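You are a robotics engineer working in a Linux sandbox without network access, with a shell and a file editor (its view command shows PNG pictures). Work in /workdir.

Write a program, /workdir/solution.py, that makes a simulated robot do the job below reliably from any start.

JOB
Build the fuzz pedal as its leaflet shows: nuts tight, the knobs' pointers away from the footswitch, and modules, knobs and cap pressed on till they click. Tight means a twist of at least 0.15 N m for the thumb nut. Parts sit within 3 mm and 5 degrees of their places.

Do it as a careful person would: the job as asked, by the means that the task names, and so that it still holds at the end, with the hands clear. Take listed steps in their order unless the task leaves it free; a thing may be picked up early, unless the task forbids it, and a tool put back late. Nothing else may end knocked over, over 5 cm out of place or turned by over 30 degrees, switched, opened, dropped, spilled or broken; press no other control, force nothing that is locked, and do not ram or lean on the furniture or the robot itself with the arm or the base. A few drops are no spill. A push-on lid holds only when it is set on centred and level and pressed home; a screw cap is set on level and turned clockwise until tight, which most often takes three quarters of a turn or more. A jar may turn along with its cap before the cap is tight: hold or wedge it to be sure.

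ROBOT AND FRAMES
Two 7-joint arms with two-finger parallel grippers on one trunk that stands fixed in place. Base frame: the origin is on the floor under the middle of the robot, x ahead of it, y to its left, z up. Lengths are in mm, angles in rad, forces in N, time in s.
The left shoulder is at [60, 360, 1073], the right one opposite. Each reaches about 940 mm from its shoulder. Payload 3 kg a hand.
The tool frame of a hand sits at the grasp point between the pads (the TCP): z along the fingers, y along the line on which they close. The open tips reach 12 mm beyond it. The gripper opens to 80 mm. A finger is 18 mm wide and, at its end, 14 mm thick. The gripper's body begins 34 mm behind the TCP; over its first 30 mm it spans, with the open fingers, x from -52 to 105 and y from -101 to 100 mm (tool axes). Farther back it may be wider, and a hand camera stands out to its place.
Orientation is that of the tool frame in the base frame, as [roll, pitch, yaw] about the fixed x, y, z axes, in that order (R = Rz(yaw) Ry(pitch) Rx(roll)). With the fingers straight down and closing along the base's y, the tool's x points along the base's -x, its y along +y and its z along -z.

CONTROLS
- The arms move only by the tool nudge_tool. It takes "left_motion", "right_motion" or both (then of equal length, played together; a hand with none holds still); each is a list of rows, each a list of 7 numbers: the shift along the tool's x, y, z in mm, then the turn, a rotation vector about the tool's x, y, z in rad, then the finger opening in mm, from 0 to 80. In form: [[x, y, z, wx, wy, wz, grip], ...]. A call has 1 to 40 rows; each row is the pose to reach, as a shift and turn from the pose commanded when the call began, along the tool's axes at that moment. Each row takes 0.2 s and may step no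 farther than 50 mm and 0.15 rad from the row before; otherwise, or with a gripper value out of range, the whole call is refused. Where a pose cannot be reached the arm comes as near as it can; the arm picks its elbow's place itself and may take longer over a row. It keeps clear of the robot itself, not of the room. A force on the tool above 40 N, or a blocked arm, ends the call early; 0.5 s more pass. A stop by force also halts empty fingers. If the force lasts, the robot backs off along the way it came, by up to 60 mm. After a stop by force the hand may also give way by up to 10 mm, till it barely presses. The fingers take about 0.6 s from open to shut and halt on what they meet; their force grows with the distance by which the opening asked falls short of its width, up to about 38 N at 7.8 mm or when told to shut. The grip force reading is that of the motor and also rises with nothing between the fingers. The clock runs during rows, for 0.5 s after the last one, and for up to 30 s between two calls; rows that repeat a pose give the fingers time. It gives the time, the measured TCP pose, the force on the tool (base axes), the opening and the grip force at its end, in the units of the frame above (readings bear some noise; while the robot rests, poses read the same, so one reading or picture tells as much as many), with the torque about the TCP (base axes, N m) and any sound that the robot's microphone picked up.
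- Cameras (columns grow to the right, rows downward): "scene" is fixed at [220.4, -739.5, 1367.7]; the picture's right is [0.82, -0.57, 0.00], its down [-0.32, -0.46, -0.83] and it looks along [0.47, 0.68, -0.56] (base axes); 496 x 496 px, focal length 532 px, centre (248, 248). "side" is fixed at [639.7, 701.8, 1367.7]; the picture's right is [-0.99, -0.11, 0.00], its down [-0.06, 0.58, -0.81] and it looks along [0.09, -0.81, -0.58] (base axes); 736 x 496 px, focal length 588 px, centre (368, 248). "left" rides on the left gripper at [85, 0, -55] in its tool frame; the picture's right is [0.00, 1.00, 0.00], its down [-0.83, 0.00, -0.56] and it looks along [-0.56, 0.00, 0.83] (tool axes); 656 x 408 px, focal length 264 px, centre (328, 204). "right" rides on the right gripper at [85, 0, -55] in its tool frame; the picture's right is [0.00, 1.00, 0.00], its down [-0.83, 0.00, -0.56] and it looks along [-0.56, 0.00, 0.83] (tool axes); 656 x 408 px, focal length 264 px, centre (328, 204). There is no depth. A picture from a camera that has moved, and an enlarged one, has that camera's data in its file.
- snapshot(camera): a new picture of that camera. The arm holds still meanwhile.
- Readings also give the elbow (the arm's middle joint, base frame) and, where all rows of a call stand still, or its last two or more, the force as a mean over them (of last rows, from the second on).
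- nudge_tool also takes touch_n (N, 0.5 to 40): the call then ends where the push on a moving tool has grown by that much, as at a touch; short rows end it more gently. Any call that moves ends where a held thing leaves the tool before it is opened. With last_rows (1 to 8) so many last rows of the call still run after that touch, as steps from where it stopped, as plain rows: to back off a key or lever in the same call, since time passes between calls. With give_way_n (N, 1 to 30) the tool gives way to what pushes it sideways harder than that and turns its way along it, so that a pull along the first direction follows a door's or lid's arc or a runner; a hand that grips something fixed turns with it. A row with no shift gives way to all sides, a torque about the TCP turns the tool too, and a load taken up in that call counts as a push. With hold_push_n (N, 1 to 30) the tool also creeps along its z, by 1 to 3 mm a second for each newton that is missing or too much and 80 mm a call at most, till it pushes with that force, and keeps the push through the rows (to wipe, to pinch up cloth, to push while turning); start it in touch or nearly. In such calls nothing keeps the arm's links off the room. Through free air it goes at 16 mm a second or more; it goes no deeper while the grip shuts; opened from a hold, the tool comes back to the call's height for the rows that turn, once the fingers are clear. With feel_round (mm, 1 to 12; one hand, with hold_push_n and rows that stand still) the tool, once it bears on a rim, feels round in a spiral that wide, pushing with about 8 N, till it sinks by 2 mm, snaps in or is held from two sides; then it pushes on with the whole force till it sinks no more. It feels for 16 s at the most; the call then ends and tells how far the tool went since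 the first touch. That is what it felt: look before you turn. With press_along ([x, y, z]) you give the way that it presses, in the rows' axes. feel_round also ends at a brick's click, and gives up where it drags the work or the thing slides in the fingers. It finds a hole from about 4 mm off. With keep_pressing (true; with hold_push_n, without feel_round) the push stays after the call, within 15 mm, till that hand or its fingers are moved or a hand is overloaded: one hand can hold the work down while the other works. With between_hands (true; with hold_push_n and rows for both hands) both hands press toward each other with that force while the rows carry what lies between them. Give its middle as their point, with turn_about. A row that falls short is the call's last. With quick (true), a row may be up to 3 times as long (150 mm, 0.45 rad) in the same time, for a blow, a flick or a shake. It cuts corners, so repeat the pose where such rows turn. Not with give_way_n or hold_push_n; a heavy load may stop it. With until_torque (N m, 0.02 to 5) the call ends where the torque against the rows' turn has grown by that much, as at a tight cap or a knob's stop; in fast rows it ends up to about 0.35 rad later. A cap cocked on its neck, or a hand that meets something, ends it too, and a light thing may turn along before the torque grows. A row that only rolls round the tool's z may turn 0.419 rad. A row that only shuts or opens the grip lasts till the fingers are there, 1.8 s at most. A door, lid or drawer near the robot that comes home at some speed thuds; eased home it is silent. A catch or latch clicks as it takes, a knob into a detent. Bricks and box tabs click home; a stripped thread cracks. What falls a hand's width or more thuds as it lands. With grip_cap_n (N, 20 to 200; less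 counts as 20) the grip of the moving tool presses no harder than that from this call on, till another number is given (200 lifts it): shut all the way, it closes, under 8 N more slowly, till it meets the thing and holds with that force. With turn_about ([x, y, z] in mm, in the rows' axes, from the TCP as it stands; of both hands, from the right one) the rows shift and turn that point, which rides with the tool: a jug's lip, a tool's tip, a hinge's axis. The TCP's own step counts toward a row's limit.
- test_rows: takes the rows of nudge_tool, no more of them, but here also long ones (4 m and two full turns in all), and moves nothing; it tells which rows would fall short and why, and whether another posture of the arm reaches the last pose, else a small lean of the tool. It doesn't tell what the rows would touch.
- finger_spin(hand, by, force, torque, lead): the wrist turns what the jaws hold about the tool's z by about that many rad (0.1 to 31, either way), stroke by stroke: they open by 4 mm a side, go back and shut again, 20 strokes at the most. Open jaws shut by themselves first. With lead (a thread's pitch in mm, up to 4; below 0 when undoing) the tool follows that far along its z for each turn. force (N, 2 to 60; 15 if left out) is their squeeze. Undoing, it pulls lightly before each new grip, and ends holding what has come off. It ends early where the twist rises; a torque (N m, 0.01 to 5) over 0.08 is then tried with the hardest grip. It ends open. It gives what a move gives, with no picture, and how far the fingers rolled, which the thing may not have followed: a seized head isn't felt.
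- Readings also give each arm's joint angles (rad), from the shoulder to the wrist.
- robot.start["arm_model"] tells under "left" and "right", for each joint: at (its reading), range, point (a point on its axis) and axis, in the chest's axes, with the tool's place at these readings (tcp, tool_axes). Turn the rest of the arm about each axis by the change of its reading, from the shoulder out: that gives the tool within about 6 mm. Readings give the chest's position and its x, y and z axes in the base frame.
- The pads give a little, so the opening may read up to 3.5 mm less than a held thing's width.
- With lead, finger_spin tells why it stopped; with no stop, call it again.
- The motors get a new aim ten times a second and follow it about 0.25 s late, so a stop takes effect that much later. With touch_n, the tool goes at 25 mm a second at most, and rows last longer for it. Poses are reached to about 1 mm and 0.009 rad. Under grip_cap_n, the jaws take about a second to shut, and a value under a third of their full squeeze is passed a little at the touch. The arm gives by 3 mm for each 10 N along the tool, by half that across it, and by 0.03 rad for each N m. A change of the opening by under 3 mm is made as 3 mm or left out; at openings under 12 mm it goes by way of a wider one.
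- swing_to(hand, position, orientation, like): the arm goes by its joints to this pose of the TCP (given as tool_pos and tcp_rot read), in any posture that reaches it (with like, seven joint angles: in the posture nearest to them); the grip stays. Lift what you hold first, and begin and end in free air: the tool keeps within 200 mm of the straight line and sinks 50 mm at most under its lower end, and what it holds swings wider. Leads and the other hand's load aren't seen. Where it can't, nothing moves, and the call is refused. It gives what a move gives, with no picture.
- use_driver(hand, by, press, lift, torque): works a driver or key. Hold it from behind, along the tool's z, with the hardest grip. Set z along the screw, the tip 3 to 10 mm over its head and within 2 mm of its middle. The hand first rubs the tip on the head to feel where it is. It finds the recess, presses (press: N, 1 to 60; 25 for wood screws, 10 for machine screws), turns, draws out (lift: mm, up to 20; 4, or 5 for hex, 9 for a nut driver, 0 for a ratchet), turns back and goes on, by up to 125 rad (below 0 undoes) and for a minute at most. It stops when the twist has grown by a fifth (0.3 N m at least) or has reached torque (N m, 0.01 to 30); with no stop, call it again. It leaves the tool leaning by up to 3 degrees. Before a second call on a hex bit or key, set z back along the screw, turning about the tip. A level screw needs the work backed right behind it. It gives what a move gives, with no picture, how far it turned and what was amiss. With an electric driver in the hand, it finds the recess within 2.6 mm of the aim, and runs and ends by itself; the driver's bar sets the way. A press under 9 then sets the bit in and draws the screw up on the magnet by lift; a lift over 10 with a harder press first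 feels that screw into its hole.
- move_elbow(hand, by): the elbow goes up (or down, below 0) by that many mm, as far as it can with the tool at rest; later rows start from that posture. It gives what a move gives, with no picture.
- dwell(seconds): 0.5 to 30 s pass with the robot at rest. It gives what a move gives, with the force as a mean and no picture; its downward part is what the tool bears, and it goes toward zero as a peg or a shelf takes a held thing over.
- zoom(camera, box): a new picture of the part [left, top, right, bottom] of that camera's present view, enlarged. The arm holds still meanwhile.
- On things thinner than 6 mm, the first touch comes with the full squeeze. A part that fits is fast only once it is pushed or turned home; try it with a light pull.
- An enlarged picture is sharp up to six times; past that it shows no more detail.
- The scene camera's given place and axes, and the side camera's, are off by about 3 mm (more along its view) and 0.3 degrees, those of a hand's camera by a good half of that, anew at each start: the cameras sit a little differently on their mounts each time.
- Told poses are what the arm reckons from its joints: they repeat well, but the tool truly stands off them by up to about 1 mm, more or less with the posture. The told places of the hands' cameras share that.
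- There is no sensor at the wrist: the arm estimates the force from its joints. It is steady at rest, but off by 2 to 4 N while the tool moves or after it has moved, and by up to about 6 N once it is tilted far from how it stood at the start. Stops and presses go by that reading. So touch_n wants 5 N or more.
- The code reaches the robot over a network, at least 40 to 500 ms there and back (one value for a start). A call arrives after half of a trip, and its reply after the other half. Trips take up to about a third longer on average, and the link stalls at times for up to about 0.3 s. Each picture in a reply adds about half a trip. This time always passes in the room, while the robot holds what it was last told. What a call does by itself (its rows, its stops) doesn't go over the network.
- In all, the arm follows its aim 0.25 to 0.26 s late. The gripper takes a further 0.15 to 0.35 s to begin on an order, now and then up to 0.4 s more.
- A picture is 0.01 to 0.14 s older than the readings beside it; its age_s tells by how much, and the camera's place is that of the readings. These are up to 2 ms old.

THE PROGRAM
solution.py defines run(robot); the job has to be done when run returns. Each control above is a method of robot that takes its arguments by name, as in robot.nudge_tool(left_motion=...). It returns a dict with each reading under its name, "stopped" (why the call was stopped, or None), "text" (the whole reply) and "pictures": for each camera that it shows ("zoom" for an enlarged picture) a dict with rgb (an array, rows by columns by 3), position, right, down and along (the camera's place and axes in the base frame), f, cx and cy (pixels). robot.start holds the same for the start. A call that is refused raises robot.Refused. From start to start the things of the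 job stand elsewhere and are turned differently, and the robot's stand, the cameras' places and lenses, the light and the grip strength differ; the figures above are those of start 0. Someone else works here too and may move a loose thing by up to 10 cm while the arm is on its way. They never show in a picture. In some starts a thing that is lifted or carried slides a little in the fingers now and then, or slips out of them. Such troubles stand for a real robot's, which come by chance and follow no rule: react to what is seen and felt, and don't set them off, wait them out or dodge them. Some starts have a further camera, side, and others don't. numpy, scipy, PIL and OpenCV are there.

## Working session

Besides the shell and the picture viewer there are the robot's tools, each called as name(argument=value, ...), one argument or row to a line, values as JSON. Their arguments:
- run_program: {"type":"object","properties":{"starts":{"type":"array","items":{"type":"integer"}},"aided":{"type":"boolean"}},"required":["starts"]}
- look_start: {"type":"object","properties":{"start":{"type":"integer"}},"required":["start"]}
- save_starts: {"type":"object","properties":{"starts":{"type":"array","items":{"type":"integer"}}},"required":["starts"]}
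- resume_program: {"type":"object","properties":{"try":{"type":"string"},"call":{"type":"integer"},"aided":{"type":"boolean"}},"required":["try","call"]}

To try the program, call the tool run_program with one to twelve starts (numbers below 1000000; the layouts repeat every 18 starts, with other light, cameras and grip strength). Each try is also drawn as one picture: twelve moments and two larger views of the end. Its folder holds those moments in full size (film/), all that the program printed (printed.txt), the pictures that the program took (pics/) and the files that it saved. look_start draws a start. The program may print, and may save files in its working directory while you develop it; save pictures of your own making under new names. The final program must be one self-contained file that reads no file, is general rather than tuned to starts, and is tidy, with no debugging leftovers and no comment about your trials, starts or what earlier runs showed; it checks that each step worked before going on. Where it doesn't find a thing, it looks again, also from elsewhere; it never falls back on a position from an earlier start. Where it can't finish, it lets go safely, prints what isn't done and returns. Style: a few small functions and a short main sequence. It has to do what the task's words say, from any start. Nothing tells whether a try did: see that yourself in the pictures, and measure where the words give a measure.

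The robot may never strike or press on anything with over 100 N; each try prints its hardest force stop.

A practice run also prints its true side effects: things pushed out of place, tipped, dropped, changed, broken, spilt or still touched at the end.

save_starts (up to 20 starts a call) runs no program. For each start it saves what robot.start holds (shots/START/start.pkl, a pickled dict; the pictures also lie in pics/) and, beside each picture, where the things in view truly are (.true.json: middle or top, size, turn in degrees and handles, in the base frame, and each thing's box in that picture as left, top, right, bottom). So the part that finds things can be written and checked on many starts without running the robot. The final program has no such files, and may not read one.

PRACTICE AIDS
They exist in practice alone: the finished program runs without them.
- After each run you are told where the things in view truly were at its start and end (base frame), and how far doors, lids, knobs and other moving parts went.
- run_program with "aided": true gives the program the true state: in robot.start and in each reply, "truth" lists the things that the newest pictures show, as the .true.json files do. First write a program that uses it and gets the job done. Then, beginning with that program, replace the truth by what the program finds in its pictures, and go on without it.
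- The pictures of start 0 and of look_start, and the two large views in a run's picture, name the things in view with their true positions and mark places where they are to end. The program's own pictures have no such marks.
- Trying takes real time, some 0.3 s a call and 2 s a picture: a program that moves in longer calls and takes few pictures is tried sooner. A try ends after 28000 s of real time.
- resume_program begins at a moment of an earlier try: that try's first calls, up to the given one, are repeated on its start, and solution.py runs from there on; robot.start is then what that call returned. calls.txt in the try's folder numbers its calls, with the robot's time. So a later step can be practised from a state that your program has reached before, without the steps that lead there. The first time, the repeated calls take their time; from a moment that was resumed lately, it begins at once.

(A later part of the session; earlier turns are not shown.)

```bash
cd /workdir && ls && wc -l src/* && cat build.sh && cat src/a_geom.py src/b_parts.py
```

```text
__pycache__
build.sh
collect.py
cp
dev.py
dims.pkl
dims.py
dims2.py
exp_invert.py
fing.pkl
fing.py
fing2.py
fitdev.py
hooks.py
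lg.sh
lib.py
limit.txt
mk_looks.py
mont.py
o1.txt
o2.txt
pics
reach.pkl
runs
shots
solution.py
solution_042.py
src
src_bak1
src_bak2
src_bak3
src_bak4
start0
t_bench.py
t_cal.py
t_cal2.py
t_fits.py
t_knob.py
t_loc.py
t_mot.py
t_plan.py
t_reach.py
t_rest.py
t_rsurvey.py
t_survey.py
tri.py
v
  202 src/a_geom.py
  190 src/b_parts.py
  195 src/c_view.py
  238 src/d_arm.py
  136 src/e_find.py
  192 src/f_plan.py
  185 src/g_bench.py
  211 src/h_job.py
 1549 total
#!/bin/bash
# build.sh final -> self-contained solution.py ; build.sh dev -> logging version
cd /workdir
if [ "$1" = dev ]; then echo "exec(open('/workdir/lib.py').read()); exec(open('/workdir/hooks.py').read())" > solution.py
else cat src/[a-h]_*.py > solution.py; fi
python -m py_compile solution.py && wc -l solution.py
import re
from collections import namedtuple
from contextlib import suppress
from copy import copy
from itertools import islice, product, takewhile

import cv2
import numpy as np
from scipy import ndimage
from scipy.optimize import linprog
from scipy.spatial.transform import Rotation

UP = np.array([0.0, 0.0, 1.0])


class Trouble(Exception):
    """A step did not go as planned."""


class Stuck(Exception):
    """The job cannot be finished."""


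def required(value, lack):
    if not value:
        raise Trouble(lack)
    return value


# ---------------------------------------------------------------- poses

def unit(v):
    return v / (np.linalg.norm(v, axis=-1, keepdims=True) + 1e-12)


def frame(place=(0, 0, 0), turn=(0, 0, 0)):
    """4 x 4 pose from a position and a rotation vector."""
    pose = np.eye(4)
    pose[:3, :3] = Rotation.from_rotvec(turn).as_matrix()
    pose[:3, 3] = place
    return pose


def level(place, yaw=0.0):
    return frame(place, yaw * UP)


def apply(pose, points):
    return np.asarray(points, float) @ pose[:3, :3].T + pose[:3, 3]


def inverse(pose):
    return np.linalg.inv(pose)


def turn_of(pose):
    return Rotation.from_matrix(pose[:3, :3]).as_rotvec()


def angle_between(pose, other):
    return np.linalg.norm(turn_of(inverse(pose) @ other))


def yaw_of(pose):
    return np.arctan2(pose[1, 0] - pose[0, 1], pose[0, 0] + pose[1, 1])


def lean_of(pose):
    return np.arccos(np.clip(pose[2, 2], -1, 1))


def shifted(pose, by):
    return frame(by) @ pose


def turned(pose, turn):
    """The pose turned about its own origin by a rotation vector in base axes."""
    result = frame(turn=turn) @ pose
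    result[:3, 3] = pose[:3, 3]
    return result


def squared(pose):
    """The pose tipped till its steepest axis is plumb."""
    axis = pose[:3, np.abs(pose[2, :3]).argmax()]
    return turned(pose, Rotation.align_vectors(np.sign(axis[2]) * UP, axis)[0].as_rotvec())


# ---------------------------------------------------------------- shapes

class Solid:
    """Convex body between two rings of corners, with points sampled along its edges.

    A smooth body has no creases in its side and no rounding at its foot."""

    def __init__(self, low, high, colour, rounding=0.0, smooth=False, flat=0):
        low, high = np.array(low, float), np.array(high, float)
        self.low, self.high, self.colour, self.flat = low, high, colour, flat
        self.corners = np.vstack([low, high])
        ahead = np.roll(np.arange(len(low)), -1)
        sides = unit(np.cross(low[ahead] - low, high - low))
        self.normals = np.vstack([sides, UP, -UP])
        self.reach = (self.normals @ self.corners.T).max(axis=1)
        step = np.clip(np.ptp(self.corners, axis=0).max() / 24, 0.8, 3.0)
        self.edges = []
        for i, j in enumerate(ahead):
            if flat:
                self.sample(high[i], high[j], flat * UP, flat * UP, 0.0, True, step)
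                continue
            self.sample(high[i], high[j], sides[i], UP, rounding, True, step)
            self.sample(low[i], low[j], sides[i], -UP, rounding * (not smooth), True, step)
            self.sample(low[j], high[j], sides[i], sides[j], rounding * (not smooth), not smooth, step)

    def sample(self, start, end, face, other, rounding, crease, step):
        length = np.linalg.norm(end - start)
        count = max(1, round(length / step))
        inset = rounding * (face + other) / (1 + face @ other)
        for share in (np.arange(count) + 0.5) / count:
            point = start + share * (end - start) - inset
            self.edges.append([*point, *(end - start) / length, *face, *other, rounding, crease, length / count])

    def filling(self, step):
        """Points spread through the body."""
        limits = zip(self.corners.min(axis=0), self.corners.max(axis=0))
        axes = [np.linspace(low, high, int(np.ceil((high - low) / step)) + 1) for low, high in limits]
        points = np.stack(np.meshgrid(*axes), axis=-1).reshape(-1, 3)
        return np.vstack([self.corners, points[(points @ self.normals.T < self.reach + 0.01).all(axis=1)]])

    def blocks(self, points, eye):
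        """Which of the points this body hides from the eye."""
        room = self.reach - 0.1 - points @ self.normals.T
        rate = (eye - points) @ self.normals.T
        share = room / np.where(np.abs(rate) < 1e-9, 1e-9, rate)
        enter = np.where(rate < 0, share, 0).max(axis=1)
        return np.maximum(enter, 0) < np.where(rate >= 0, share, 1).min(axis=1)


def box(x, y, z, colour, rounding=0.0, flat=0):
    """Box between the limits x, y and z; flat makes it a mere marking that faces up (1) or down (-1)."""
    (x0, x1), (y0, y1) = sorted(x), sorted(y)
    ring = [(x0, y0), (x1, y0), (x1, y1), (x0, y1)]
    return Solid([(*c, z[0]) for c in ring], [(*c, z[1]) for c in ring], colour, rounding, flat=flat)


def rod(x, y, radius, z, colour, rounding=0.0, sides=24, top=None, flat=0):
    """Upright cylinder or, with another radius at its top, a cone."""
    angles = (np.arange(sides) + 0.5) * 2 * np.pi / sides
    rings = [[(x + r * np.cos(a), y + r * np.sin(a), height) for a in angles]
             for r, height in ((radius, z[0]), (top or radius, z[1]))]
    return Solid(*rings, colour, rounding, smooth=sides > 12, flat=flat)


def hole(x, y, radius, z, facing=1):
    return rod(x, y, radius, (z - 0.01, z), None, flat=facing)


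class Shape:
    """A rigid thing made of solids."""

    def __init__(self, solids):
        self.solids = solids
        self.bodies = [solid for solid in solids if not solid.flat]
        self.edges = np.vstack([solid.edges for solid in solids])
        self.owner = np.concatenate([[i] * len(solid.edges) for i, solid in enumerate(solids)])
        self.rank = np.arange(len(self.edges)) * 0.618034 % 1
        self.corners = np.vstack([solid.corners for solid in solids])
        self.middle = (self.corners.min(axis=0) + self.corners.max(axis=0)) / 2
        self.radius = np.linalg.norm(self.corners - self.middle, axis=1).max()
        self.filling = np.vstack([solid.filling(np.clip(self.radius / 12, 3, 20)) for solid in solids])
        self.patches = [(solid.colour, 0.7 * corner + 0.3 * solid.corners.mean(axis=0)) for solid in solids
                        if solid.colour for corner in solid.corners[::len(solid.corners) // 8]]

    def nears(self, points, margin):
        """Whether any of the points lies within a margin of the shape."""
        return any((points @ solid.normals.T < solid.reach + margin).all(axis=1).any() for solid in self.bodies)

    def hides(self, pose, points, eye):
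        back = inverse(pose)
        points, eye = apply(back, points), apply(back, eye)
        hidden = np.zeros(len(points), bool)
        near = np.linalg.norm(np.cross(unit(points - eye), self.middle - eye), axis=1) < self.radius
        for solid in self.bodies if near.any() else ():
            hidden[near] |= solid.blocks(points[near], eye)
        return hidden

    def contours(self, pose, eye, gap):
        """Edge points seen from the eye, about gap apart, with their directions and sharpness."""
        eye = apply(inverse(pose), eye)
        point, along, face, other = (self.edges[:, i:i + 3] for i in (0, 3, 6, 9))
        rounding, crease = self.edges[:, 12:13], self.edges[:, 13] > 0
        view = unit(eye - point)
        facing = [(side * view).sum(axis=1) > 0 for side in (face, other)]
        outline = facing[0] != facing[1]
        across = unit(np.cross(along, view))
        across *= np.sign((across * (face + other)).sum(axis=1, keepdims=True))
        point = point + rounding * np.where(outline[:, None], across, unit(face + other))
        index = np.flatnonzero((outline | (facing[0] & crease)) & (self.rank * gap < self.edges[:, 14]))
        for i, solid in enumerate(self.solids):
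            if not solid.flat:
                index = index[~solid.blocks(point[index], eye) | (self.owner[index] == i)]
        sharp = np.where(outline, 1, 1 / (1 + (rounding[:, 0] / 0.8) ** 4))
        return apply(pose, point[index]), along[index] @ pose[:3, :3].T, sharp[index]


# ---------------------------------------------------------------- the kit
# Every part has its origin in the middle of its underside, z up. In the pedal, x runs from
# the footswitch to the knobs and y to the left.

STUDS = [(2.0, 60.5), (2.0, -60.5)]
SHAFTS = [(40.0, 42.0), (40.0, 0.0), (40.0, -42.0)]
SWITCH = (-37.0, 0.0)
SOCKETS = {"red": (16.0, 21.0), "yellow": (16.0, -21.0)}


def peg(place, radius, tip, z):
    """A rod that narrows to its tip."""
    return [rod(*place, radius, z[:2], None), rod(*place, radius, z[1:], None, top=tip)]


def stud_solids(base):
    return [solid for stud in STUDS for solid in peg(stud, 2.55, 1.55, np.add(base, (39, 54.4, 55.9)))]


def shaft_solids(base):
    z = np.add(base, (12.8, 21.3, 32.3, 33.6, 42, 44))
    solids = [rod(*SWITCH, 6, z[[1, 3]], None), *peg(SWITCH, 3.5, 2.7, z[3:])]
    for shaft in SHAFTS:
        solids += [rod(*shaft, 3.85, z[[0, 2]], None), *peg(shaft, 2.85, 2.25, z[[2, 4, 5]])]
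    return solids


def case_solids():
    solids = [box((-58, 58), (-70, 70), (0.5, 6), "orange"), rod(*SWITCH, 4, (6, 12), None)]
    for side in (-1, 1):
        solids += [box((-60, 60), (side * 69.3, side * 72.5), (0, 39), "orange", 0.8),
                   box((side * 56.8, side * 60), (-72.5, 72.5), (0, 39), "orange", 0.8),
                   rod(16, side * 44, 4, (6, 12), None), rod(16, side * 44, 1.5, (12, 19), None),
                   rod(48, side * 44, 4, (6, 12), None),
                   box((-29.7 + side * 24.5, -29.7 + side * 26.5), (22, 54), (6, 14), None)]
        solids += [box((x, x + 10), (38 + side * 14, 38 + side * 16), (6, 14), None) for x in (-54.2, -15.2)]
    return solids + [rod(*stud, 6, (6, 39), None) for stud in STUDS] + stud_solids(0)


def board_solids():
    solids = [box((4.1, 53.8), (-51.8, 51.8), (0, 1.8), "green"), box((-50.8, 4.1), (-13.9, 13.9), (0, 1.8), "green"),
              box((-46, -28), (-9, 9), (1.8, 21.3), "blue", 0.5), hole(16, 44, 2.2, 1.8), hole(16, -44, 2.2, 1.8),
              *(rod(*shaft, 8.1, (1.8, 12.8), None) for shaft in SHAFTS), *shaft_solids(0)]
    for colour, (x, y) in SOCKETS.items():
        for side in (-1, 1):
            solids += [box((x + side * 6.3, x + side * 8.4), (y - 10.45, y + 10.45), (1.8, 6.7), colour),
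                       box((x - 6.3, x + 6.3), (y + side * 8.35, y + side * 10.45), (1.8, 6.7), colour)]
    return solids


def lid_solids(bottom):
    return [box((-60, 60), (-72.5, 72.5), (bottom, 3), "orange"), box((-3, 7), (-20, 20), (3, 21.5), None, 1.5),
            hole(*SWITCH, 7.25, 3), *(hole(*shaft, 5.2, 3) for shaft in SHAFTS),
            *(hole(*stud, 2.95, 3) for stud in STUDS)]


def mat_solids():
    rests = [((74, 130), 210), ((0, 130), 237), ((0, 130), 253), ((74, 130), 280), ((20, 120), -215), ((20, 120), -275)]
    return [box((-172.5, 172.5), (-367.5, 367.5), (-8, 0), "grey")] + [box(x, (y - 4, y + 4), (0, 8), None) for x, y in rests]


SHAPES = {
    "mat": Shape(mat_solids()),
    "case": Shape(case_solids()),
    "board": Shape(board_solids()),
    "lid": Shape(lid_solids(0)),
    "shut case": Shape(lid_solids(-39) + stud_solids(-39) + shaft_solids(-27)),
    "battery": Shape([box((-24, 8), (-13.2, 13.2), (0, 17.1), "blue", 1.4),
                      box((8, 21.4), (-13.2, 13.2), (0, 17.1), "pale", 1.4)]),
    "red": Shape([box((-6.05, 6.05), (-8, 8), (0, 19), "red", 1.2)]),
    "yellow": Shape([box((-6.05, 6.05), (-8, 8), (0, 19), "yellow", 1.2)]),
    "nut": Shape([rod(0, 0, 12.55, (4, 13), "yellow", sides=12), rod(0, 0, 7, (0, 4), None),
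                  hole(0, 0, 2.8, 13), hole(0, 0, 2.8, 0, -1)]),
    "knob": Shape([rod(0, 0, 9.4, (0, 16.5), "dark", 1.1),
                   box((0.9, 8.9), (-0.85, 0.85), (16.5, 16.6), "pale", flat=1), hole(0, 0, 3.1, 0, -1)]),
    "cap": Shape([rod(0, 0, 12.05, (0, 13.15), "pale", 1.4), hole(0, 0, 3.7, 0, -1)]),
}
# The mouths of the bores, by which the ends of a round part are told apart.
BORES = {kind: Shape([solid for solid in SHAPES[kind].solids if solid.flat and not solid.colour])
         for kind in ("nut", "knob", "cap")}
# For each part, in the leaflet's order: what it sits on, its places in the pedal, how far over
# a place it begins to engage and how far over it it first bears, and what makes it fast.
Seat = namedtuple("Seat", "owner places entry bears fixing")
SEATS = {"battery": Seat("case", [(-29.75, 38, 6)], 8, 2, None),
         "board": Seat("case", [(0, 0, 12)], 7, 0, None),
         "red": Seat("board", [(*SOCKETS["red"], 13.8)], 5, 0.2, "snap"),
         "yellow": Seat("board", [(*SOCKETS["yellow"], 13.8)], 5, 0.2, "snap"),
         "lid": Seat("case", [(0, 0, 39)], 17, 0, None),
         "nut": Seat("lid", [(*stud, 42) for stud in STUDS], 14, 5.2, "thread"),
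         "knob": Seat("lid", [(*shaft, 44) for shaft in SHAFTS], 12, 1.2, "snap"),
         "cap": Seat("lid", [(*SWITCH, 46.2)], 10, 1.2, "snap")}
KIT = ["case", "lid", "board", "battery", "nut", "nut", "red", "yellow", "cap", "knob", "knob", "knob"]
MAIN_COLOUR = {"case": "orange", "lid": "orange", "board": "green", "battery": "blue", "red": "red",
               "yellow": "yellow", "nut": "yellow", "cap": "pale", "knob": "dark"}


def spins(count, repeats=1):
    """Turns about z, evenly spread over the share of a circle after which a part looks the same."""
    return [level((0, 0, 0), 2 * np.pi * i / count / repeats) for i in range(count)]


def spun(turns, *rests):
    return [turn @ rest for turn, rest in product(turns, rests)]


UPRIGHT, LYING, INVERTED, _ = QUARTERS = [frame(turn=(0, i * np.pi / 2, 0)) for i in range(4)]
EDGEWAYS = frame(turn=(np.pi / 2, 0, 0))
MODULE_RESTS = spun(spins(12, 2), LYING, UPRIGHT, EDGEWAYS)
# The ways in which a part may lie on the table.
RESTS = {"case": spins(90), "lid": spins(90), "board": spins(72), "red": MODULE_RESTS, "yellow": MODULE_RESTS,
         "battery": spun(spins(48), UPRIGHT, EDGEWAYS) + spun(spins(12, 2), *QUARTERS[1::2]),
         "nut": spun(spins(3, 12), UPRIGHT, INVERTED) + spun(spins(24), LYING),
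         "knob": [INVERTED] + spun(spins(24), UPRIGHT, *spun([LYING], *spins(3))),
         "cap": [UPRIGHT, INVERTED] + spun(spins(24), frame(turn=(0, np.radians(85), 0)))}
LEANS = [frame(turn=lean * spin[:3, 0]) for lean, count in ((0.25, 6), (0.5, 12), (0.75, 12)) for spin in spins(count)]
# The poses in which a part looks the same. A module does so upside down, but snaps in only one way up.
MODULE_TWINS = spun(spins(2), UPRIGHT, frame((0, 0, 19), (0, np.pi, 0)))
TWINS = {"red": MODULE_TWINS, "yellow": MODULE_TWINS, "nut": spins(12), "cap": spins(12)}


def resting(shape, turn, place):
    """The pose of a shape that is turned so, with its middle over the place and its lowest point on it."""
    corners = apply(turn, shape.corners)
    return shifted(turn, place - np.r_[apply(turn, shape.middle)[:2], corners[:, 2].min()])


class Part:
    def __init__(self, kind, pose):
        self.kind, self.shape, self.pose, self.twins = kind, SHAPES[kind], pose, TWINS.get(kind, [UPRIGHT])
        self.mounted = self.covered = self.wedged = False

    def at(self, pose):
        moved = copy(self)
        moved.pose = pose
        return moved

    @property
    def ends(self):
        """One twin for each end that may be the upper one."""
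        return {round(twin[2, 2]): twin for twin in self.twins}.values()

    @property
    def inverted(self):
        return all((self.pose @ end)[2, 2] < -0.5 for end in self.ends)

    @property
    def middle(self):
        return apply(self.pose, self.shape.middle)


class Relief:
    """The height of whatever stands on the table, on a grid of 2 mm, with a slope for the leaflet behind the mat."""

    def __init__(self, mat, parts):
        behind = np.arange(350, 1150, 2) - mat.pose[0, 3] - 230
        self.heights = np.tile(mat.pose[2, 3] - 8 + 2 * behind.clip(0), (800, 1)).astype(np.float32)
        bodies = [apply(part.pose, solid.corners) for part in [mat, *parts] for solid in part.shape.bodies]
        for corners in sorted(bodies, key=lambda corners: corners[:, 2].max()):
            cv2.fillConvexPoly(self.heights, cv2.convexHull(self.cells(corners)), corners[:, 2].max())
        self.grown = {}

    @staticmethod
    def cells(points):
        return np.clip(np.round((points[..., :2] - (350, -800)) / 2), 0, (399, 799)).astype(np.int32)

    def under(self, points, margin=0):
        """The greatest height within the margin around each point."""
        if margin not in self.grown:
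            disc = cv2.getStructuringElement(cv2.MORPH_ELLIPSE, (margin | 1, margin | 1))
            self.grown[margin] = cv2.dilate(self.heights, disc)
        cells = self.cells(points)
        return self.grown[margin][cells[..., 1], cells[..., 0]]

    def clearance(self, points, margin):
        return (points[..., 2] - self.under(points, margin)).min(axis=-1)

    def support(self, shape, pose):
        """The pose tipped and lowered till the shape rests on the relief."""
        centre, points = apply(pose, shape.middle), apply(pose, shape.filling)
        x, y, _ = (points - centre).T
        rise, *tilt = linprog([1, 0, 0], np.c_[-np.ones(len(x)), -y, x], points[:, 2] - self.under(points),
                              bounds=[(None, None), (-0.5, 0.5), (-0.5, 0.5)]).x
        return frame(centre + rise * UP, (*tilt, 0)) @ shifted(pose, -centre)

    def settle(self, part):
        """The pose of a resting part, with the small error in its seen height taken out."""
        gap = self.clearance(apply(part.pose, part.shape.filling), 0)
        return shifted(part.pose, -np.clip(gap, -2.5, 2.5) * UP)
```

```bash
cd /workdir && cat src/c_view.py src/d_arm.py
```

```text
# ---------------------------------------------------------------- pictures

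class View:
    """A picture with its camera's pose and whatever stands in front of it."""

    def __init__(self, rgb, f, centre, pose, grey, screens=()):
        self.rgb, self.f, self.centre, self.pose, self.grey = rgb, f, np.array(centre), pose, grey
        self.eye, self.size, self.screens = pose[:3, 3], np.array(rgb.shape[1::-1]), list(screens)
        red, green, blue = cv2.split(np.log(rgb.astype(np.float32) + 20))
        tones = cv2.merge([(red + green + blue) * 0.2, red - green, (red + green) / 2 - blue])
        self.tones = cv2.GaussianBlur(tones, (0, 0), 0.8)

    def project(self, points):
        local = (points - self.eye) @ self.pose[:3, :3]
        return self.centre + self.f * local[..., :2] / np.maximum(local[..., 2:], 1.0)

    def scale(self, point):
        """Pixels per millimetre at a point."""
        return self.f / max((point - self.eye) @ self.pose[:3, 2], 1.0)

    def ground(self, pixels, height):
        """Where the rays through pixels meet the level plane at a height."""
        slope = (np.asarray(pixels, float) - self.centre) / self.f
        rays = slope @ self.pose[:3, :2].T + self.pose[:3, 2]
        return self.eye + rays * (height - self.eye[2]) / np.minimum(rays[..., 2:], -1e-3)

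    def window(self, point, half, grain):
        """The square that reaches half around a point, at one pixel for each grain millimetres."""
        factor, side = 1 / (grain * self.scale(point)), 2 * int(half / grain) + 1
        shift = side // 2 - factor * self.project(point)
        smooth = cv2.GaussianBlur(self.rgb, (0, 0), max(0.4 / factor, 0.3))
        rgb = cv2.warpAffine(smooth, np.c_[factor * np.eye(2), shift], (side, side), borderMode=cv2.BORDER_REPLICATE)
        return View(rgb, self.f * factor, self.centre * factor + shift, self.pose, self.grey, self.screens)

    def shows(self, points, margin=3):
        pixels = self.project(points)
        seen = ((pixels > margin) & (pixels < self.size - 1 - margin)).all(axis=1)
        for shape, pose in self.screens:
            seen[seen] = ~shape.hides(pose, points[seen], self.eye)
        return seen

    def colours(self, grain):
        """Masks of the kit's colours, judged against the grey of the mat."""
        smooth = cv2.GaussianBlur(self.rgb.astype(np.float32), (0, 0), 1.0)
        red, green, blue = cv2.split(np.log((smooth + 8) / (self.grey + 8)))
        redness, yellowness, light = red - green, green - blue, (red + green + blue) / 3
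        coarse = cv2.resize(light, None, fx=grain / 6, fy=grain / 6, interpolation=cv2.INTER_AREA)
        light = light - cv2.resize(ndimage.median_filter(coarse, 9), light.shape[::-1])
        neutral = (np.abs(redness) < 0.23) & (np.abs(yellowness + 0.08) < 0.25)
        return {"orange": (redness > 0.48) & (redness < 0.92) & (yellowness < 0.8), "red": redness > 0.8,
                "yellow": (yellowness > 0.7) & (redness > 0) & (redness < 0.55),
                "green": (redness < -0.14) & (yellowness > 0.15), "blue": (yellowness < -0.14) & (redness < 0.2),
                "pale": neutral & (light > 0.2), "dark": neutral & (light < -0.1),
                "grey": np.hypot(redness, yellowness) < 0.12}

    def contours(self, shape, pose, gap=0.0):
        """Visible edge points of a shape, their pixels, the normals there and their sharpness."""
        points, along, sharp = shape.contours(pose, self.eye, gap)
        seen = self.shows(points)
        pixels = self.project(points[seen])
        tangent = unit(self.project(points[seen] + 0.1 * along[seen]) - pixels)
        return points[seen], pixels, tangent[:, ::-1] * (1, -1), sharp[seen]

    def edge_offsets(self, pixels, normals, reach):
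        """For each pixel, how far along its normal the likeliest edge lies, and its contrast."""
        steps = np.arange(-np.ceil(reach) - 2, np.ceil(reach) + 2.1, 0.5)
        profile = 0
        for aside in (-1.5, 0.0, 1.5):
            middle = pixels + aside * normals[:, ::-1] * (1, -1)
            grid = (middle[:, None] + steps[:, None] * normals[:, None]).astype(np.float32)
            profile += cv2.remap(self.tones, grid, None, cv2.INTER_LINEAR, borderMode=cv2.BORDER_REPLICATE) / 3
        slope = np.linalg.norm(profile[:, 4:] - profile[:, :-4], axis=2)
        before, at, after, steps = slope[:, :-2], slope[:, 1:-1], slope[:, 2:], steps[3:-3]
        merit = np.sqrt(at) * (at >= before) * (at > after) * np.exp(-(steps / reach) ** 2)
        rows, best = np.arange(len(pixels)), merit.argmax(axis=1)
        before, at, after = before[rows, best], at[rows, best], after[rows, best]
        fraction = np.clip((after - before) / (4 * at - 2 * before - 2 * after + 1e-9), -1, 1)
        return steps[best] + 0.5 * fraction, at * (merit[rows, best] > 0)


def fit(shape, pose, views, spread, reach=2.5, axes=np.eye(3)):
    """Moves a shape till its edges lie on those in the views; gives its pose and how well it matches.

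    spread tells how far the given pose may be off, in mm along and in rad about the axes."""
    centre, stiffness = apply(pose, shape.middle), 1 / np.square(spread)
    change, fitted = np.zeros(6), pose
    for reach in np.geomspace(reach, 0.4, 8):
        normal, pull, matches = np.diag(stiffness), -stiffness * change, []
        for view in views:
            scale = view.scale(centre)
            points, pixels, normals, sharp = view.contours(shape, fitted, 2 / scale)
            if len(points) < 8:
                continue
            offsets, contrast = view.edge_offsets(pixels, normals, max(1.5, reach * scale))
            grain, strength = max(0.15, 0.35 / scale), np.clip(contrast / 0.1, 0, 1) ** 2
            weight = strength * sharp / (1 + (offsets / max(0.6, 0.4 * reach * scale)) ** 2) ** 2
            weight *= 60 / max(len(points), 120) / grain ** 2
            lean = ((pixels - view.centre) * normals).sum(axis=1) / view.f
            across = np.c_[normals, -lean] @ view.pose[:3, :3].T
            rates = np.hstack([across @ axes, np.cross(points - centre, across) @ axes])
            normal = normal + rates.T @ (rates * weight[:, None])
            pull = pull + rates.T @ (weight * offsets / scale)
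            near = np.abs(offsets) < (2 + shape.radius / 70) * grain * scale
            matches.append(strength * near @ sharp / max(sharp.sum(), 20))
        change = change + np.linalg.solve(normal, pull)
        fitted = frame(centre + axes @ change[:3], axes @ change[3:]) @ shifted(pose, -centre)
    return fitted, min(matches, default=0)


def best_fit(shape, guesses, *details):
    return max((fit(shape, guess, *details) for guess in guesses), key=lambda result: result[1])


def sweep(shape, pose, view, spans, axes=np.eye(3)):
    """Slides a shape along the first two axes and turns it about the third to where it lies most on edges.

    It tries a grid of poses for each of the spans in turn."""
    for span in spans:
        centre, steps, options = apply(pose, shape.middle), np.linspace(-span, span, 21), [(0, pose)]
        points, _, normals, sharp = view.contours(shape, pose, 5 / view.scale(centre))
        blur = span * view.scale(centre) / 25
        smooth = cv2.GaussianBlur(view.tones, (0, 0), blur) * np.hypot(blur, 2)
        slopes = [cv2.Sobel(smooth, -1, *way, ksize=3) / 4 for way in ((1, 0), (0, 1))]
        shifts = np.array(list(product(steps, steps))) @ axes[:, :2].T
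        for step in steps if len(points) else ():
            turn = frame(centre, step / shape.radius * axes[:, 2]) @ frame(-centre)
            pixels = view.project(apply(turn, points) + shifts[:, None]).astype(np.float32)
            across = sum(cv2.remap(slope, pixels, None, cv2.INTER_LINEAR) * normal[:, None]
                         for slope, normal in zip(slopes, normals.T))
            contrast = (across ** 2).sum(axis=2)
            ratings = contrast / (contrast + 0.01) @ sharp
            options.append((ratings.max(), shifted(turn @ pose, shifts[ratings.argmax()])))
        _, pose = max(options, key=lambda option: option[0])
    return pose


class Search:
    """Slides poses of a shape over a view, by span at most, and rates them by edges and colours."""

    def __init__(self, shape, view, middle, span):
        self.shape, self.grain = shape, max(0.7, shape.radius / 45)
        self.view = view.window(middle, 1.15 * shape.radius + span + 4 * self.grain, self.grain)
        self.slide = int(span / self.grain)
        slopes = [cv2.Sobel(self.view.tones, cv2.CV_32F, *way, ksize=3) / 4 for way in ((1, 0), (0, 1))]
        maps = self.view.colours(self.grain)
        for way, angle in enumerate(np.arange(8) * np.pi / 8):
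            slope = np.linalg.norm(slopes[0] * np.cos(angle) + slopes[1] * np.sin(angle), axis=2)
            maps[way] = slope / (slope + 0.1)
        self.maps = {name: np.pad(values.astype(np.float32), self.slide) for name, values in maps.items()}

    def mean(self, names, pixels):
        side, spots = 2 * self.slide + 1, np.clip(pixels.round().astype(int), 0, self.view.size - 1)
        windows = (self.maps[name][v:v + side, u:u + side] for name, (u, v) in zip(names, spots))
        return sum(windows, np.zeros((side, side), np.float32)) / max(len(names), 8)

    def rate(self, pose):
        """The best rating of a pose, and the pose slid to where it earns that."""
        view, centre = self.view, apply(pose, self.shape.middle)
        _, pixels, normals, _ = view.contours(self.shape, pose, 2.5 * self.grain)
        ways = np.round(np.arctan2(normals[:, 1], normals[:, 0]) * 8 / np.pi).astype(int) % 8
        colours, patches = zip(*self.shape.patches)
        edges, colours = self.mean(ways, pixels), self.mean(colours, view.project(apply(pose, patches)))
        best = np.unravel_index((edges + 0.25 * colours).argmax(), edges.shape)
        place = view.ground(view.project(centre) + best[::-1] - self.slide, centre[2])
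        return edges[best] + 0.6 * colours[best], shifted(pose, place - centre)

    def best(self, poses):
        return max(map(self.rate, poses), key=lambda entry: entry[0])

    def leaders(self, poses, count):
        """The few best rated poses that differ in their turn, and the best one that has its ends swapped."""
        rated, kept = sorted(map(self.rate, poses), key=lambda entry: -entry[0]), []
        for rating, pose in takewhile(lambda entry: entry[0] > rated[0][0] - count / 30 and len(kept) < count, rated):
            if all(angle_between(pose, other) > 1.8 / count for _, other in kept):
                kept.append((rating, pose))
        swapped = [entry for entry in rated if lean_of(inverse(entry[1]) @ rated[0][1]) > 2.8]
        return kept + swapped[:1]

    def prop(self, pose, relief):
        """The best rating and pose near the given one in which the shape rests on a relief."""
        for _ in range(3):
            rating, pose = self.best(relief.support(self.shape, turned(pose, yaw * UP)) for yaw in (-0.06, 0, 0.06))
        return rating, pose

    def climb(self, rating, pose):
        """Tilts, turns and raises a pose for as long as its rating grows."""
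        for step in np.array([3, 3, 1.5, 1.5, 1.5, 1.5, 1]) * self.grain:
            centre = apply(pose, self.shape.middle)
            turns = [frame(centre, axis * step / self.shape.radius * 1.5) @ shifted(pose, -centre)
                     for axis in np.vstack([np.eye(3), -np.eye(3)])]
            raised = [shifted(pose, way * step * unit(self.view.eye - centre)) for way in (-2, 2)]
            rating, pose = self.best([pose] + turns + (raised if self.shape.radius > 20 else []))
        return rating, pose


# ---------------------------------------------------------------- the hands

TIP, PLAY = 12.0, 6.0
PITCH, TIGHT = 0.8, 0.3
PUSHES = (24, 30, 36, 40)
EASY_POSTURE = [0, 0.2, 0, 2.1, 0, 0.9]
DOWN = frame(turn=(0, np.pi, 0))
MOUNT = frame((85, 0, -55), (0, -np.radians(34.25), 0)) @ level((0, 0, 0), np.pi / 2)
# Edges of the two fingers that the hand's camera sees, in the tool frame with the jaws shut.
FINGER_CORNERS = np.array([
    [(9, -13.9, 9.17), (9, -8.86, 9.55), (9, -8.95, -6.07), (9, -14.05, -6.07),
     (9, -15.43, -6.2), (10, -21.48, -16.81), (9, -7.27, -6.46), (-9, -7.27, -6.5)],
    [(9, 14.22, 9.33), (9, 9.09, 9.59), (9, 9.23, -6.18), (9, 14.31, -6.19),
     (9, 15.65, -6.01), (10, 21.51, -16.39), (9, 7.39, -6.57), (-9, 7.37, -6.57)]])
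FINGER_EDGES = [(0, 1), (1, 2), (3, 0), (4, 5), (6, 7)]


def finger_solids():
    rings = [[(-x, 0, z), (x, 0, z), (x, y, z), (-x, y, z)]
             for x, y, z in ((11, 26, -34), (10, 21.5, -17), (9.2, 14.5, -5), (9.2, 14.2, TIP))]
    return [Solid(low, high, None) for low, high in zip(rings, rings[1:])]


FINGER = Shape(finger_solids())
PALM = Shape([box((-32, 32), (-101, 101), (-64, -34), None), box((-52, -32), (-25, 25), (-70, -46), None),
              box((60, 105), (-15, 15), (-80, -36), None), rod(0, 0, 48, (-160, -64), None, sides=8)])


def finger_poses(gap):
    return [spin @ frame((0, gap / 2, 0)) for spin in spins(2)]


def finger_points(gap):
    return np.vstack([apply(pose, FINGER.filling) for pose in finger_poses(gap)])


class FingerEdges:
    """The fingers' sharp edges at an opening, in the form that fit takes."""
    middle, radius = np.zeros(3), 0

    def __init__(self, gap):
        corners = FINGER_CORNERS + np.array([[(0, -gap / 2, 0)], [(0, gap / 2, 0)]])
        start, end = (corners[:, ends].reshape(-1, 3) for ends in np.transpose(FINGER_EDGES))
        shares = np.linspace(0.2, 0.8, 12)
        self.points = np.vstack([start + share * (end - start) for share in shares])
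        self.along = np.vstack([unit(end - start)] * len(shares))

    def contours(self, pose, eye, gap):
        return apply(pose, self.points), self.along @ pose[:3, :3].T, np.ones(len(self.points), bool)


def hand_pose(place, yaw=0.0, tilt=(0, 0, 0)):
    """Fingers down, turned by yaw and then tilted by a rotation vector."""
    return frame(place, tilt) @ level((0, 0, 0), yaw) @ DOWN


def tilt_of(hand):
    axis = np.cross(-UP, hand[:3, 2])
    return unit(axis) * np.arctan2(np.linalg.norm(axis), -hand[2, 2])


def wrapped(angle):
    return (angle + np.pi) % (2 * np.pi) - np.pi


class Arm:
    """One arm with its gripper and camera. Its poses are reckoned from the camera's told place."""

    def __init__(self, robot, name):
        self.robot, self.name, self.side = robot, name, 1 if name == "left" else -1
        model = robot.start["arm_model"][name]
        self.shoulder = np.array(model["point"][0]) + robot.start["chest position"]
        self.roll_sense = np.sign(np.dot(model["axis"][-1], model["tool_axes"][2]))
        self.roll_range = sorted(self.roll_sense * np.array(model["range"][-1]))
        self.mount, self.grey, self.opening = MOUNT, np.full(3, 60.0), 80.0
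        self.offset, self.twist, self.slack = np.zeros(3), np.zeros(3), frame()
        self.held, self.hold, self.clicked = None, None, False
        self.focus = robot.start["pictures"][name]["f"]
        self.read(robot.start)

    def read(self, reply):
        turn = Rotation.from_euler("xyz", reply[self.name + "_tcp_rot"]).as_rotvec()
        self.told = frame(reply[self.name + "_tool_pos"], turn)
        self.gap, joints = reply[self.name + "_finger_gap"], reply[self.name + "_joint angles"]
        self.roll, self.elbow_drift = self.roll_sense * joints[-1], abs(joints[2])
        self.stopped = reply.get("stopped")
        self.clicked |= bool(re.search("heard.*(snap|click)", reply.get("text", "")))
        self.reckon()

    def reckon(self):
        self.pose = shifted(turned(self.told, self.twist), self.offset)
        if self.held:
            self.held.pose = self.pose @ self.hold

    def picture(self, box=None):
        """The whole view of the hand's camera, or a box of it enlarged."""
        if box is None:
            picture = self.robot.snapshot(camera=self.name)["pictures"][self.name]
        else:
            picture = self.robot.zoom(camera=self.name, box=[int(edge) for edge in box])["pictures"]["zoom"]
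        axes = np.transpose([picture[name] for name in ("right", "down", "along")])
        pose = frame(picture["position"], Rotation.from_matrix(axes).as_rotvec()) @ inverse(MOUNT)
        self.offset, self.twist = pose[:3, 3] - self.told[:3, 3], turn_of(pose @ inverse(self.told))
        self.reckon()
        fingers = [(FINGER, self.pose @ pose) for pose in finger_poses(self.gap)]
        return View(picture["rgb"], picture["f"], (picture["cx"] - 0.5, picture["cy"] - 0.5),
                    self.pose @ self.mount, self.grey, fingers)

    def close_up(self, points, margin):
        """An enlarged picture that holds the points with a margin."""
        local = apply(inverse(self.pose @ self.mount), points)
        pixels = self.focus * local[:, :2] / np.maximum(local[:, 2:], 30)
        low, high, whole = pixels.min(axis=0), pixels.max(axis=0), np.array([328, 204])
        half = whole * np.clip((((high - low) / 2 + margin * self.focus / local[:, 2].mean()) / whole).max(), 0.17, 1)
        middle = np.clip((low + high) / 2 + whole, half, 2 * whole - half)
        return self.picture([*(middle - half), *(middle + half)])

    def calibrate(self):
        """Finds how the camera really sits, from where it sees the open fingers."""
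        view = self.picture((128, 159, 528, 408))
        view.screens = []
        guesses = [self.pose @ frame(offset) for offset in product((0, -2, 2, -4, 4), repeat=3)]
        seen, _ = best_fit(FingerEdges(self.gap), guesses, [view], [2] * 3 + [0.001] * 3, 2.5)
        self.mount = inverse(seen) @ view.pose

    def see_held(self):
        """Measures how the held part sits in the fingers."""
        view = self.close_up(apply(self.held.pose, self.held.shape.corners), 6)
        pose = refind(self.held, view, [1, 0.08, 0.3, 0.01, 0.02, 0.02], self.pose[:3, [0, 2, 1]])
        self.hold = inverse(self.pose) @ pose
        self.reckon()

    def heading(self, place):
        return np.arctan2(*(place - self.shoulder)[1::-1])

    def wrist_turn(self, hand):
        """How far the last joint stands from the middle of its range."""
        yaw = yaw_of(frame(turn=-tilt_of(hand)) @ hand @ DOWN)
        return wrapped(yaw - self.heading(hand[:3, 3]) + 0.85 * self.side)

    def effort(self, hand):
        """How awkward a pose of the hand is; infinite where it is out of reach."""
        place, fingers, tilt = hand[:3, 3], hand[:3, 2], np.linalg.norm(tilt_of(hand))
        back = self.shoulder - place
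        stretch = np.linalg.norm(back + 207 * fingers - 88 * unit(back - fingers * (back @ fingers)))
        aside, turn = abs(wrapped(np.arctan2(fingers[1], fingers[0]) - self.heading(place))), abs(self.wrist_turn(hand))
        if stretch > 711 or turn > 2.5 or (tilt > 0.65 and aside < 1.0):
            return np.inf
        return tilt + max(0, stretch - 685) / 100 + 0.1 * max(0, turn - 1.5)

    def path(self, start, goal, step=45.0):
        """Evenly spaced poses from start to goal that keep the last joint within its range."""
        ends = [np.r_[hand[:3, 3], self.wrist_turn(hand) + self.heading(hand[:3, 3]) - 0.85 * self.side, tilt_of(hand)]
                for hand in (start, goal)]
        change = ends[1] - ends[0]
        count = int(max(np.linalg.norm(change[:3]) / step, (abs(change[3]) + np.linalg.norm(change[4:])) / 0.135)) + 1
        return [hand_pose(way[:3], way[3], way[4:]) for way in np.linspace(*ends, count + 1)[1:]]

    def nudge(self, rows, **options):
        self.read(self.robot.nudge_tool(**{self.name + "_motion": np.array(rows, float).tolist()}, **options))

    def play(self, poses, **options):
        """Runs through poses. Rows count from the commanded pose, which is off the hand's by some slack."""
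        steps = [inverse(self.pose @ self.slack) @ pose for pose in poses]
        self.nudge([(*step[:3, 3], *turn_of(step), self.opening) for step in steps], **options)
        miss = inverse(self.pose) @ poses[-1]
        followed = not self.stopped and np.linalg.norm(miss[:3, 3]) < 2 and np.linalg.norm(turn_of(miss)) < 0.015
        self.slack = frame(0.7 * miss[:3, 3], 0.7 * turn_of(miss)) if followed else frame()

    def move(self, goal, step=45.0, **options):
        """Moves in a line; gives False where the arm was stopped on the way."""
        for _ in range(12):
            poses = self.path(self.pose, goal, step)
            most = 20 if step > 10 else 38
            self.play(poses + [goal] * 2 if len(poses) <= most else poses[:most], **options)
            if self.stopped or len(poses) <= most:
                break
        return not self.stopped

    def go(self, goal, step=45.0, **options):
        """Moves through free air."""
        arrived = self.move(goal, step, **options) and np.linalg.norm(self.pose[:3, 3] - goal[:3, 3]) < 12
        required(arrived, f"the {self.name} hand did not get where it was to go")

    def rise(self, height):
        if self.pose[2, 3] < height - 1:
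            self.go(shifted(self.pose, (height - self.pose[2, 3]) * UP), 15 if self.held else 30)

    def withdraw(self, goal):
        """Goes to a pose high over the table, and into an easy posture there if the elbow has drifted aside."""
        self.rise(goal[2, 3] - 100)
        self.move(goal)
        if self.elbow_drift > 0.7 or np.linalg.norm((self.pose - goal)[:3, 3]) > 12:
            angles = Rotation.from_matrix(goal[:3, :3]).as_euler("xyz").tolist()
            self.read(self.robot.swing_to(hand=self.name, position=goal[:3, 3].tolist(), orientation=angles,
                                          like=EASY_POSTURE + [self.roll_sense * self.roll]))
            self.slack = frame()

    def park(self):
        self.withdraw(hand_pose((540, 430 * self.side, 1000), -1.2 * self.side))

    def grip(self, opening):
        self.opening = float(opening)
        self.play([self.pose] * 2)

    def release(self, by=8.0, rise=25):
        self.held = None
        self.grip(min(80, self.gap + by))
        self.move(shifted(self.pose, rise * UP), 8)

    def feel(self, width):
        """Feels round with the held part, which bears on a rim, till it sinks in."""
        self.nudge([(0, 0, 0, 0, 0, 0, self.opening)] * 2, hold_push_n=8, feel_round=width)
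        self.slack = frame()

    def press(self, forces):
        """Pushes straight down with one force after the other till the held part clicks; gives whether it has."""
        way = [shifted(self.pose, -depth * UP) for depth in range(1, 41)]
        for force in forces:
            if not self.clicked:
                self.play(way, touch_n=force)
        return self.clicked

    def screw(self, angle, step):
        """Turns the held nut clockwise, then takes a new hold of it; gives whether it resisted.

        The hand bears down while it turns, so that the light case does not turn along."""
        angle = max(0, min(angle, self.roll_range[1] - 0.15 - self.roll))
        ahead = np.linspace(0, angle, int(angle / step) + 2)
        flats = min(9, (self.roll + angle - self.roll_range[0] - 0.25) // (np.pi / 6))
        back, sunk = angle - np.linspace(0, max(flats, 0) * np.pi / 6, 13), PITCH * angle / (2 * np.pi)
        rows = [(0, 0, 0), *((5, turn, 0) for turn in ahead), (sunk, angle, 0), (sunk, angle, 0)]
        rows += [(sunk, turn, 33) for turn in back]
        self.nudge([(0, 0, depth, 0, 0, turn, opening) for depth, turn, opening in rows], until_torque=TIGHT)
        self.slack = frame()
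        return "torque" in (self.stopped or "")
```

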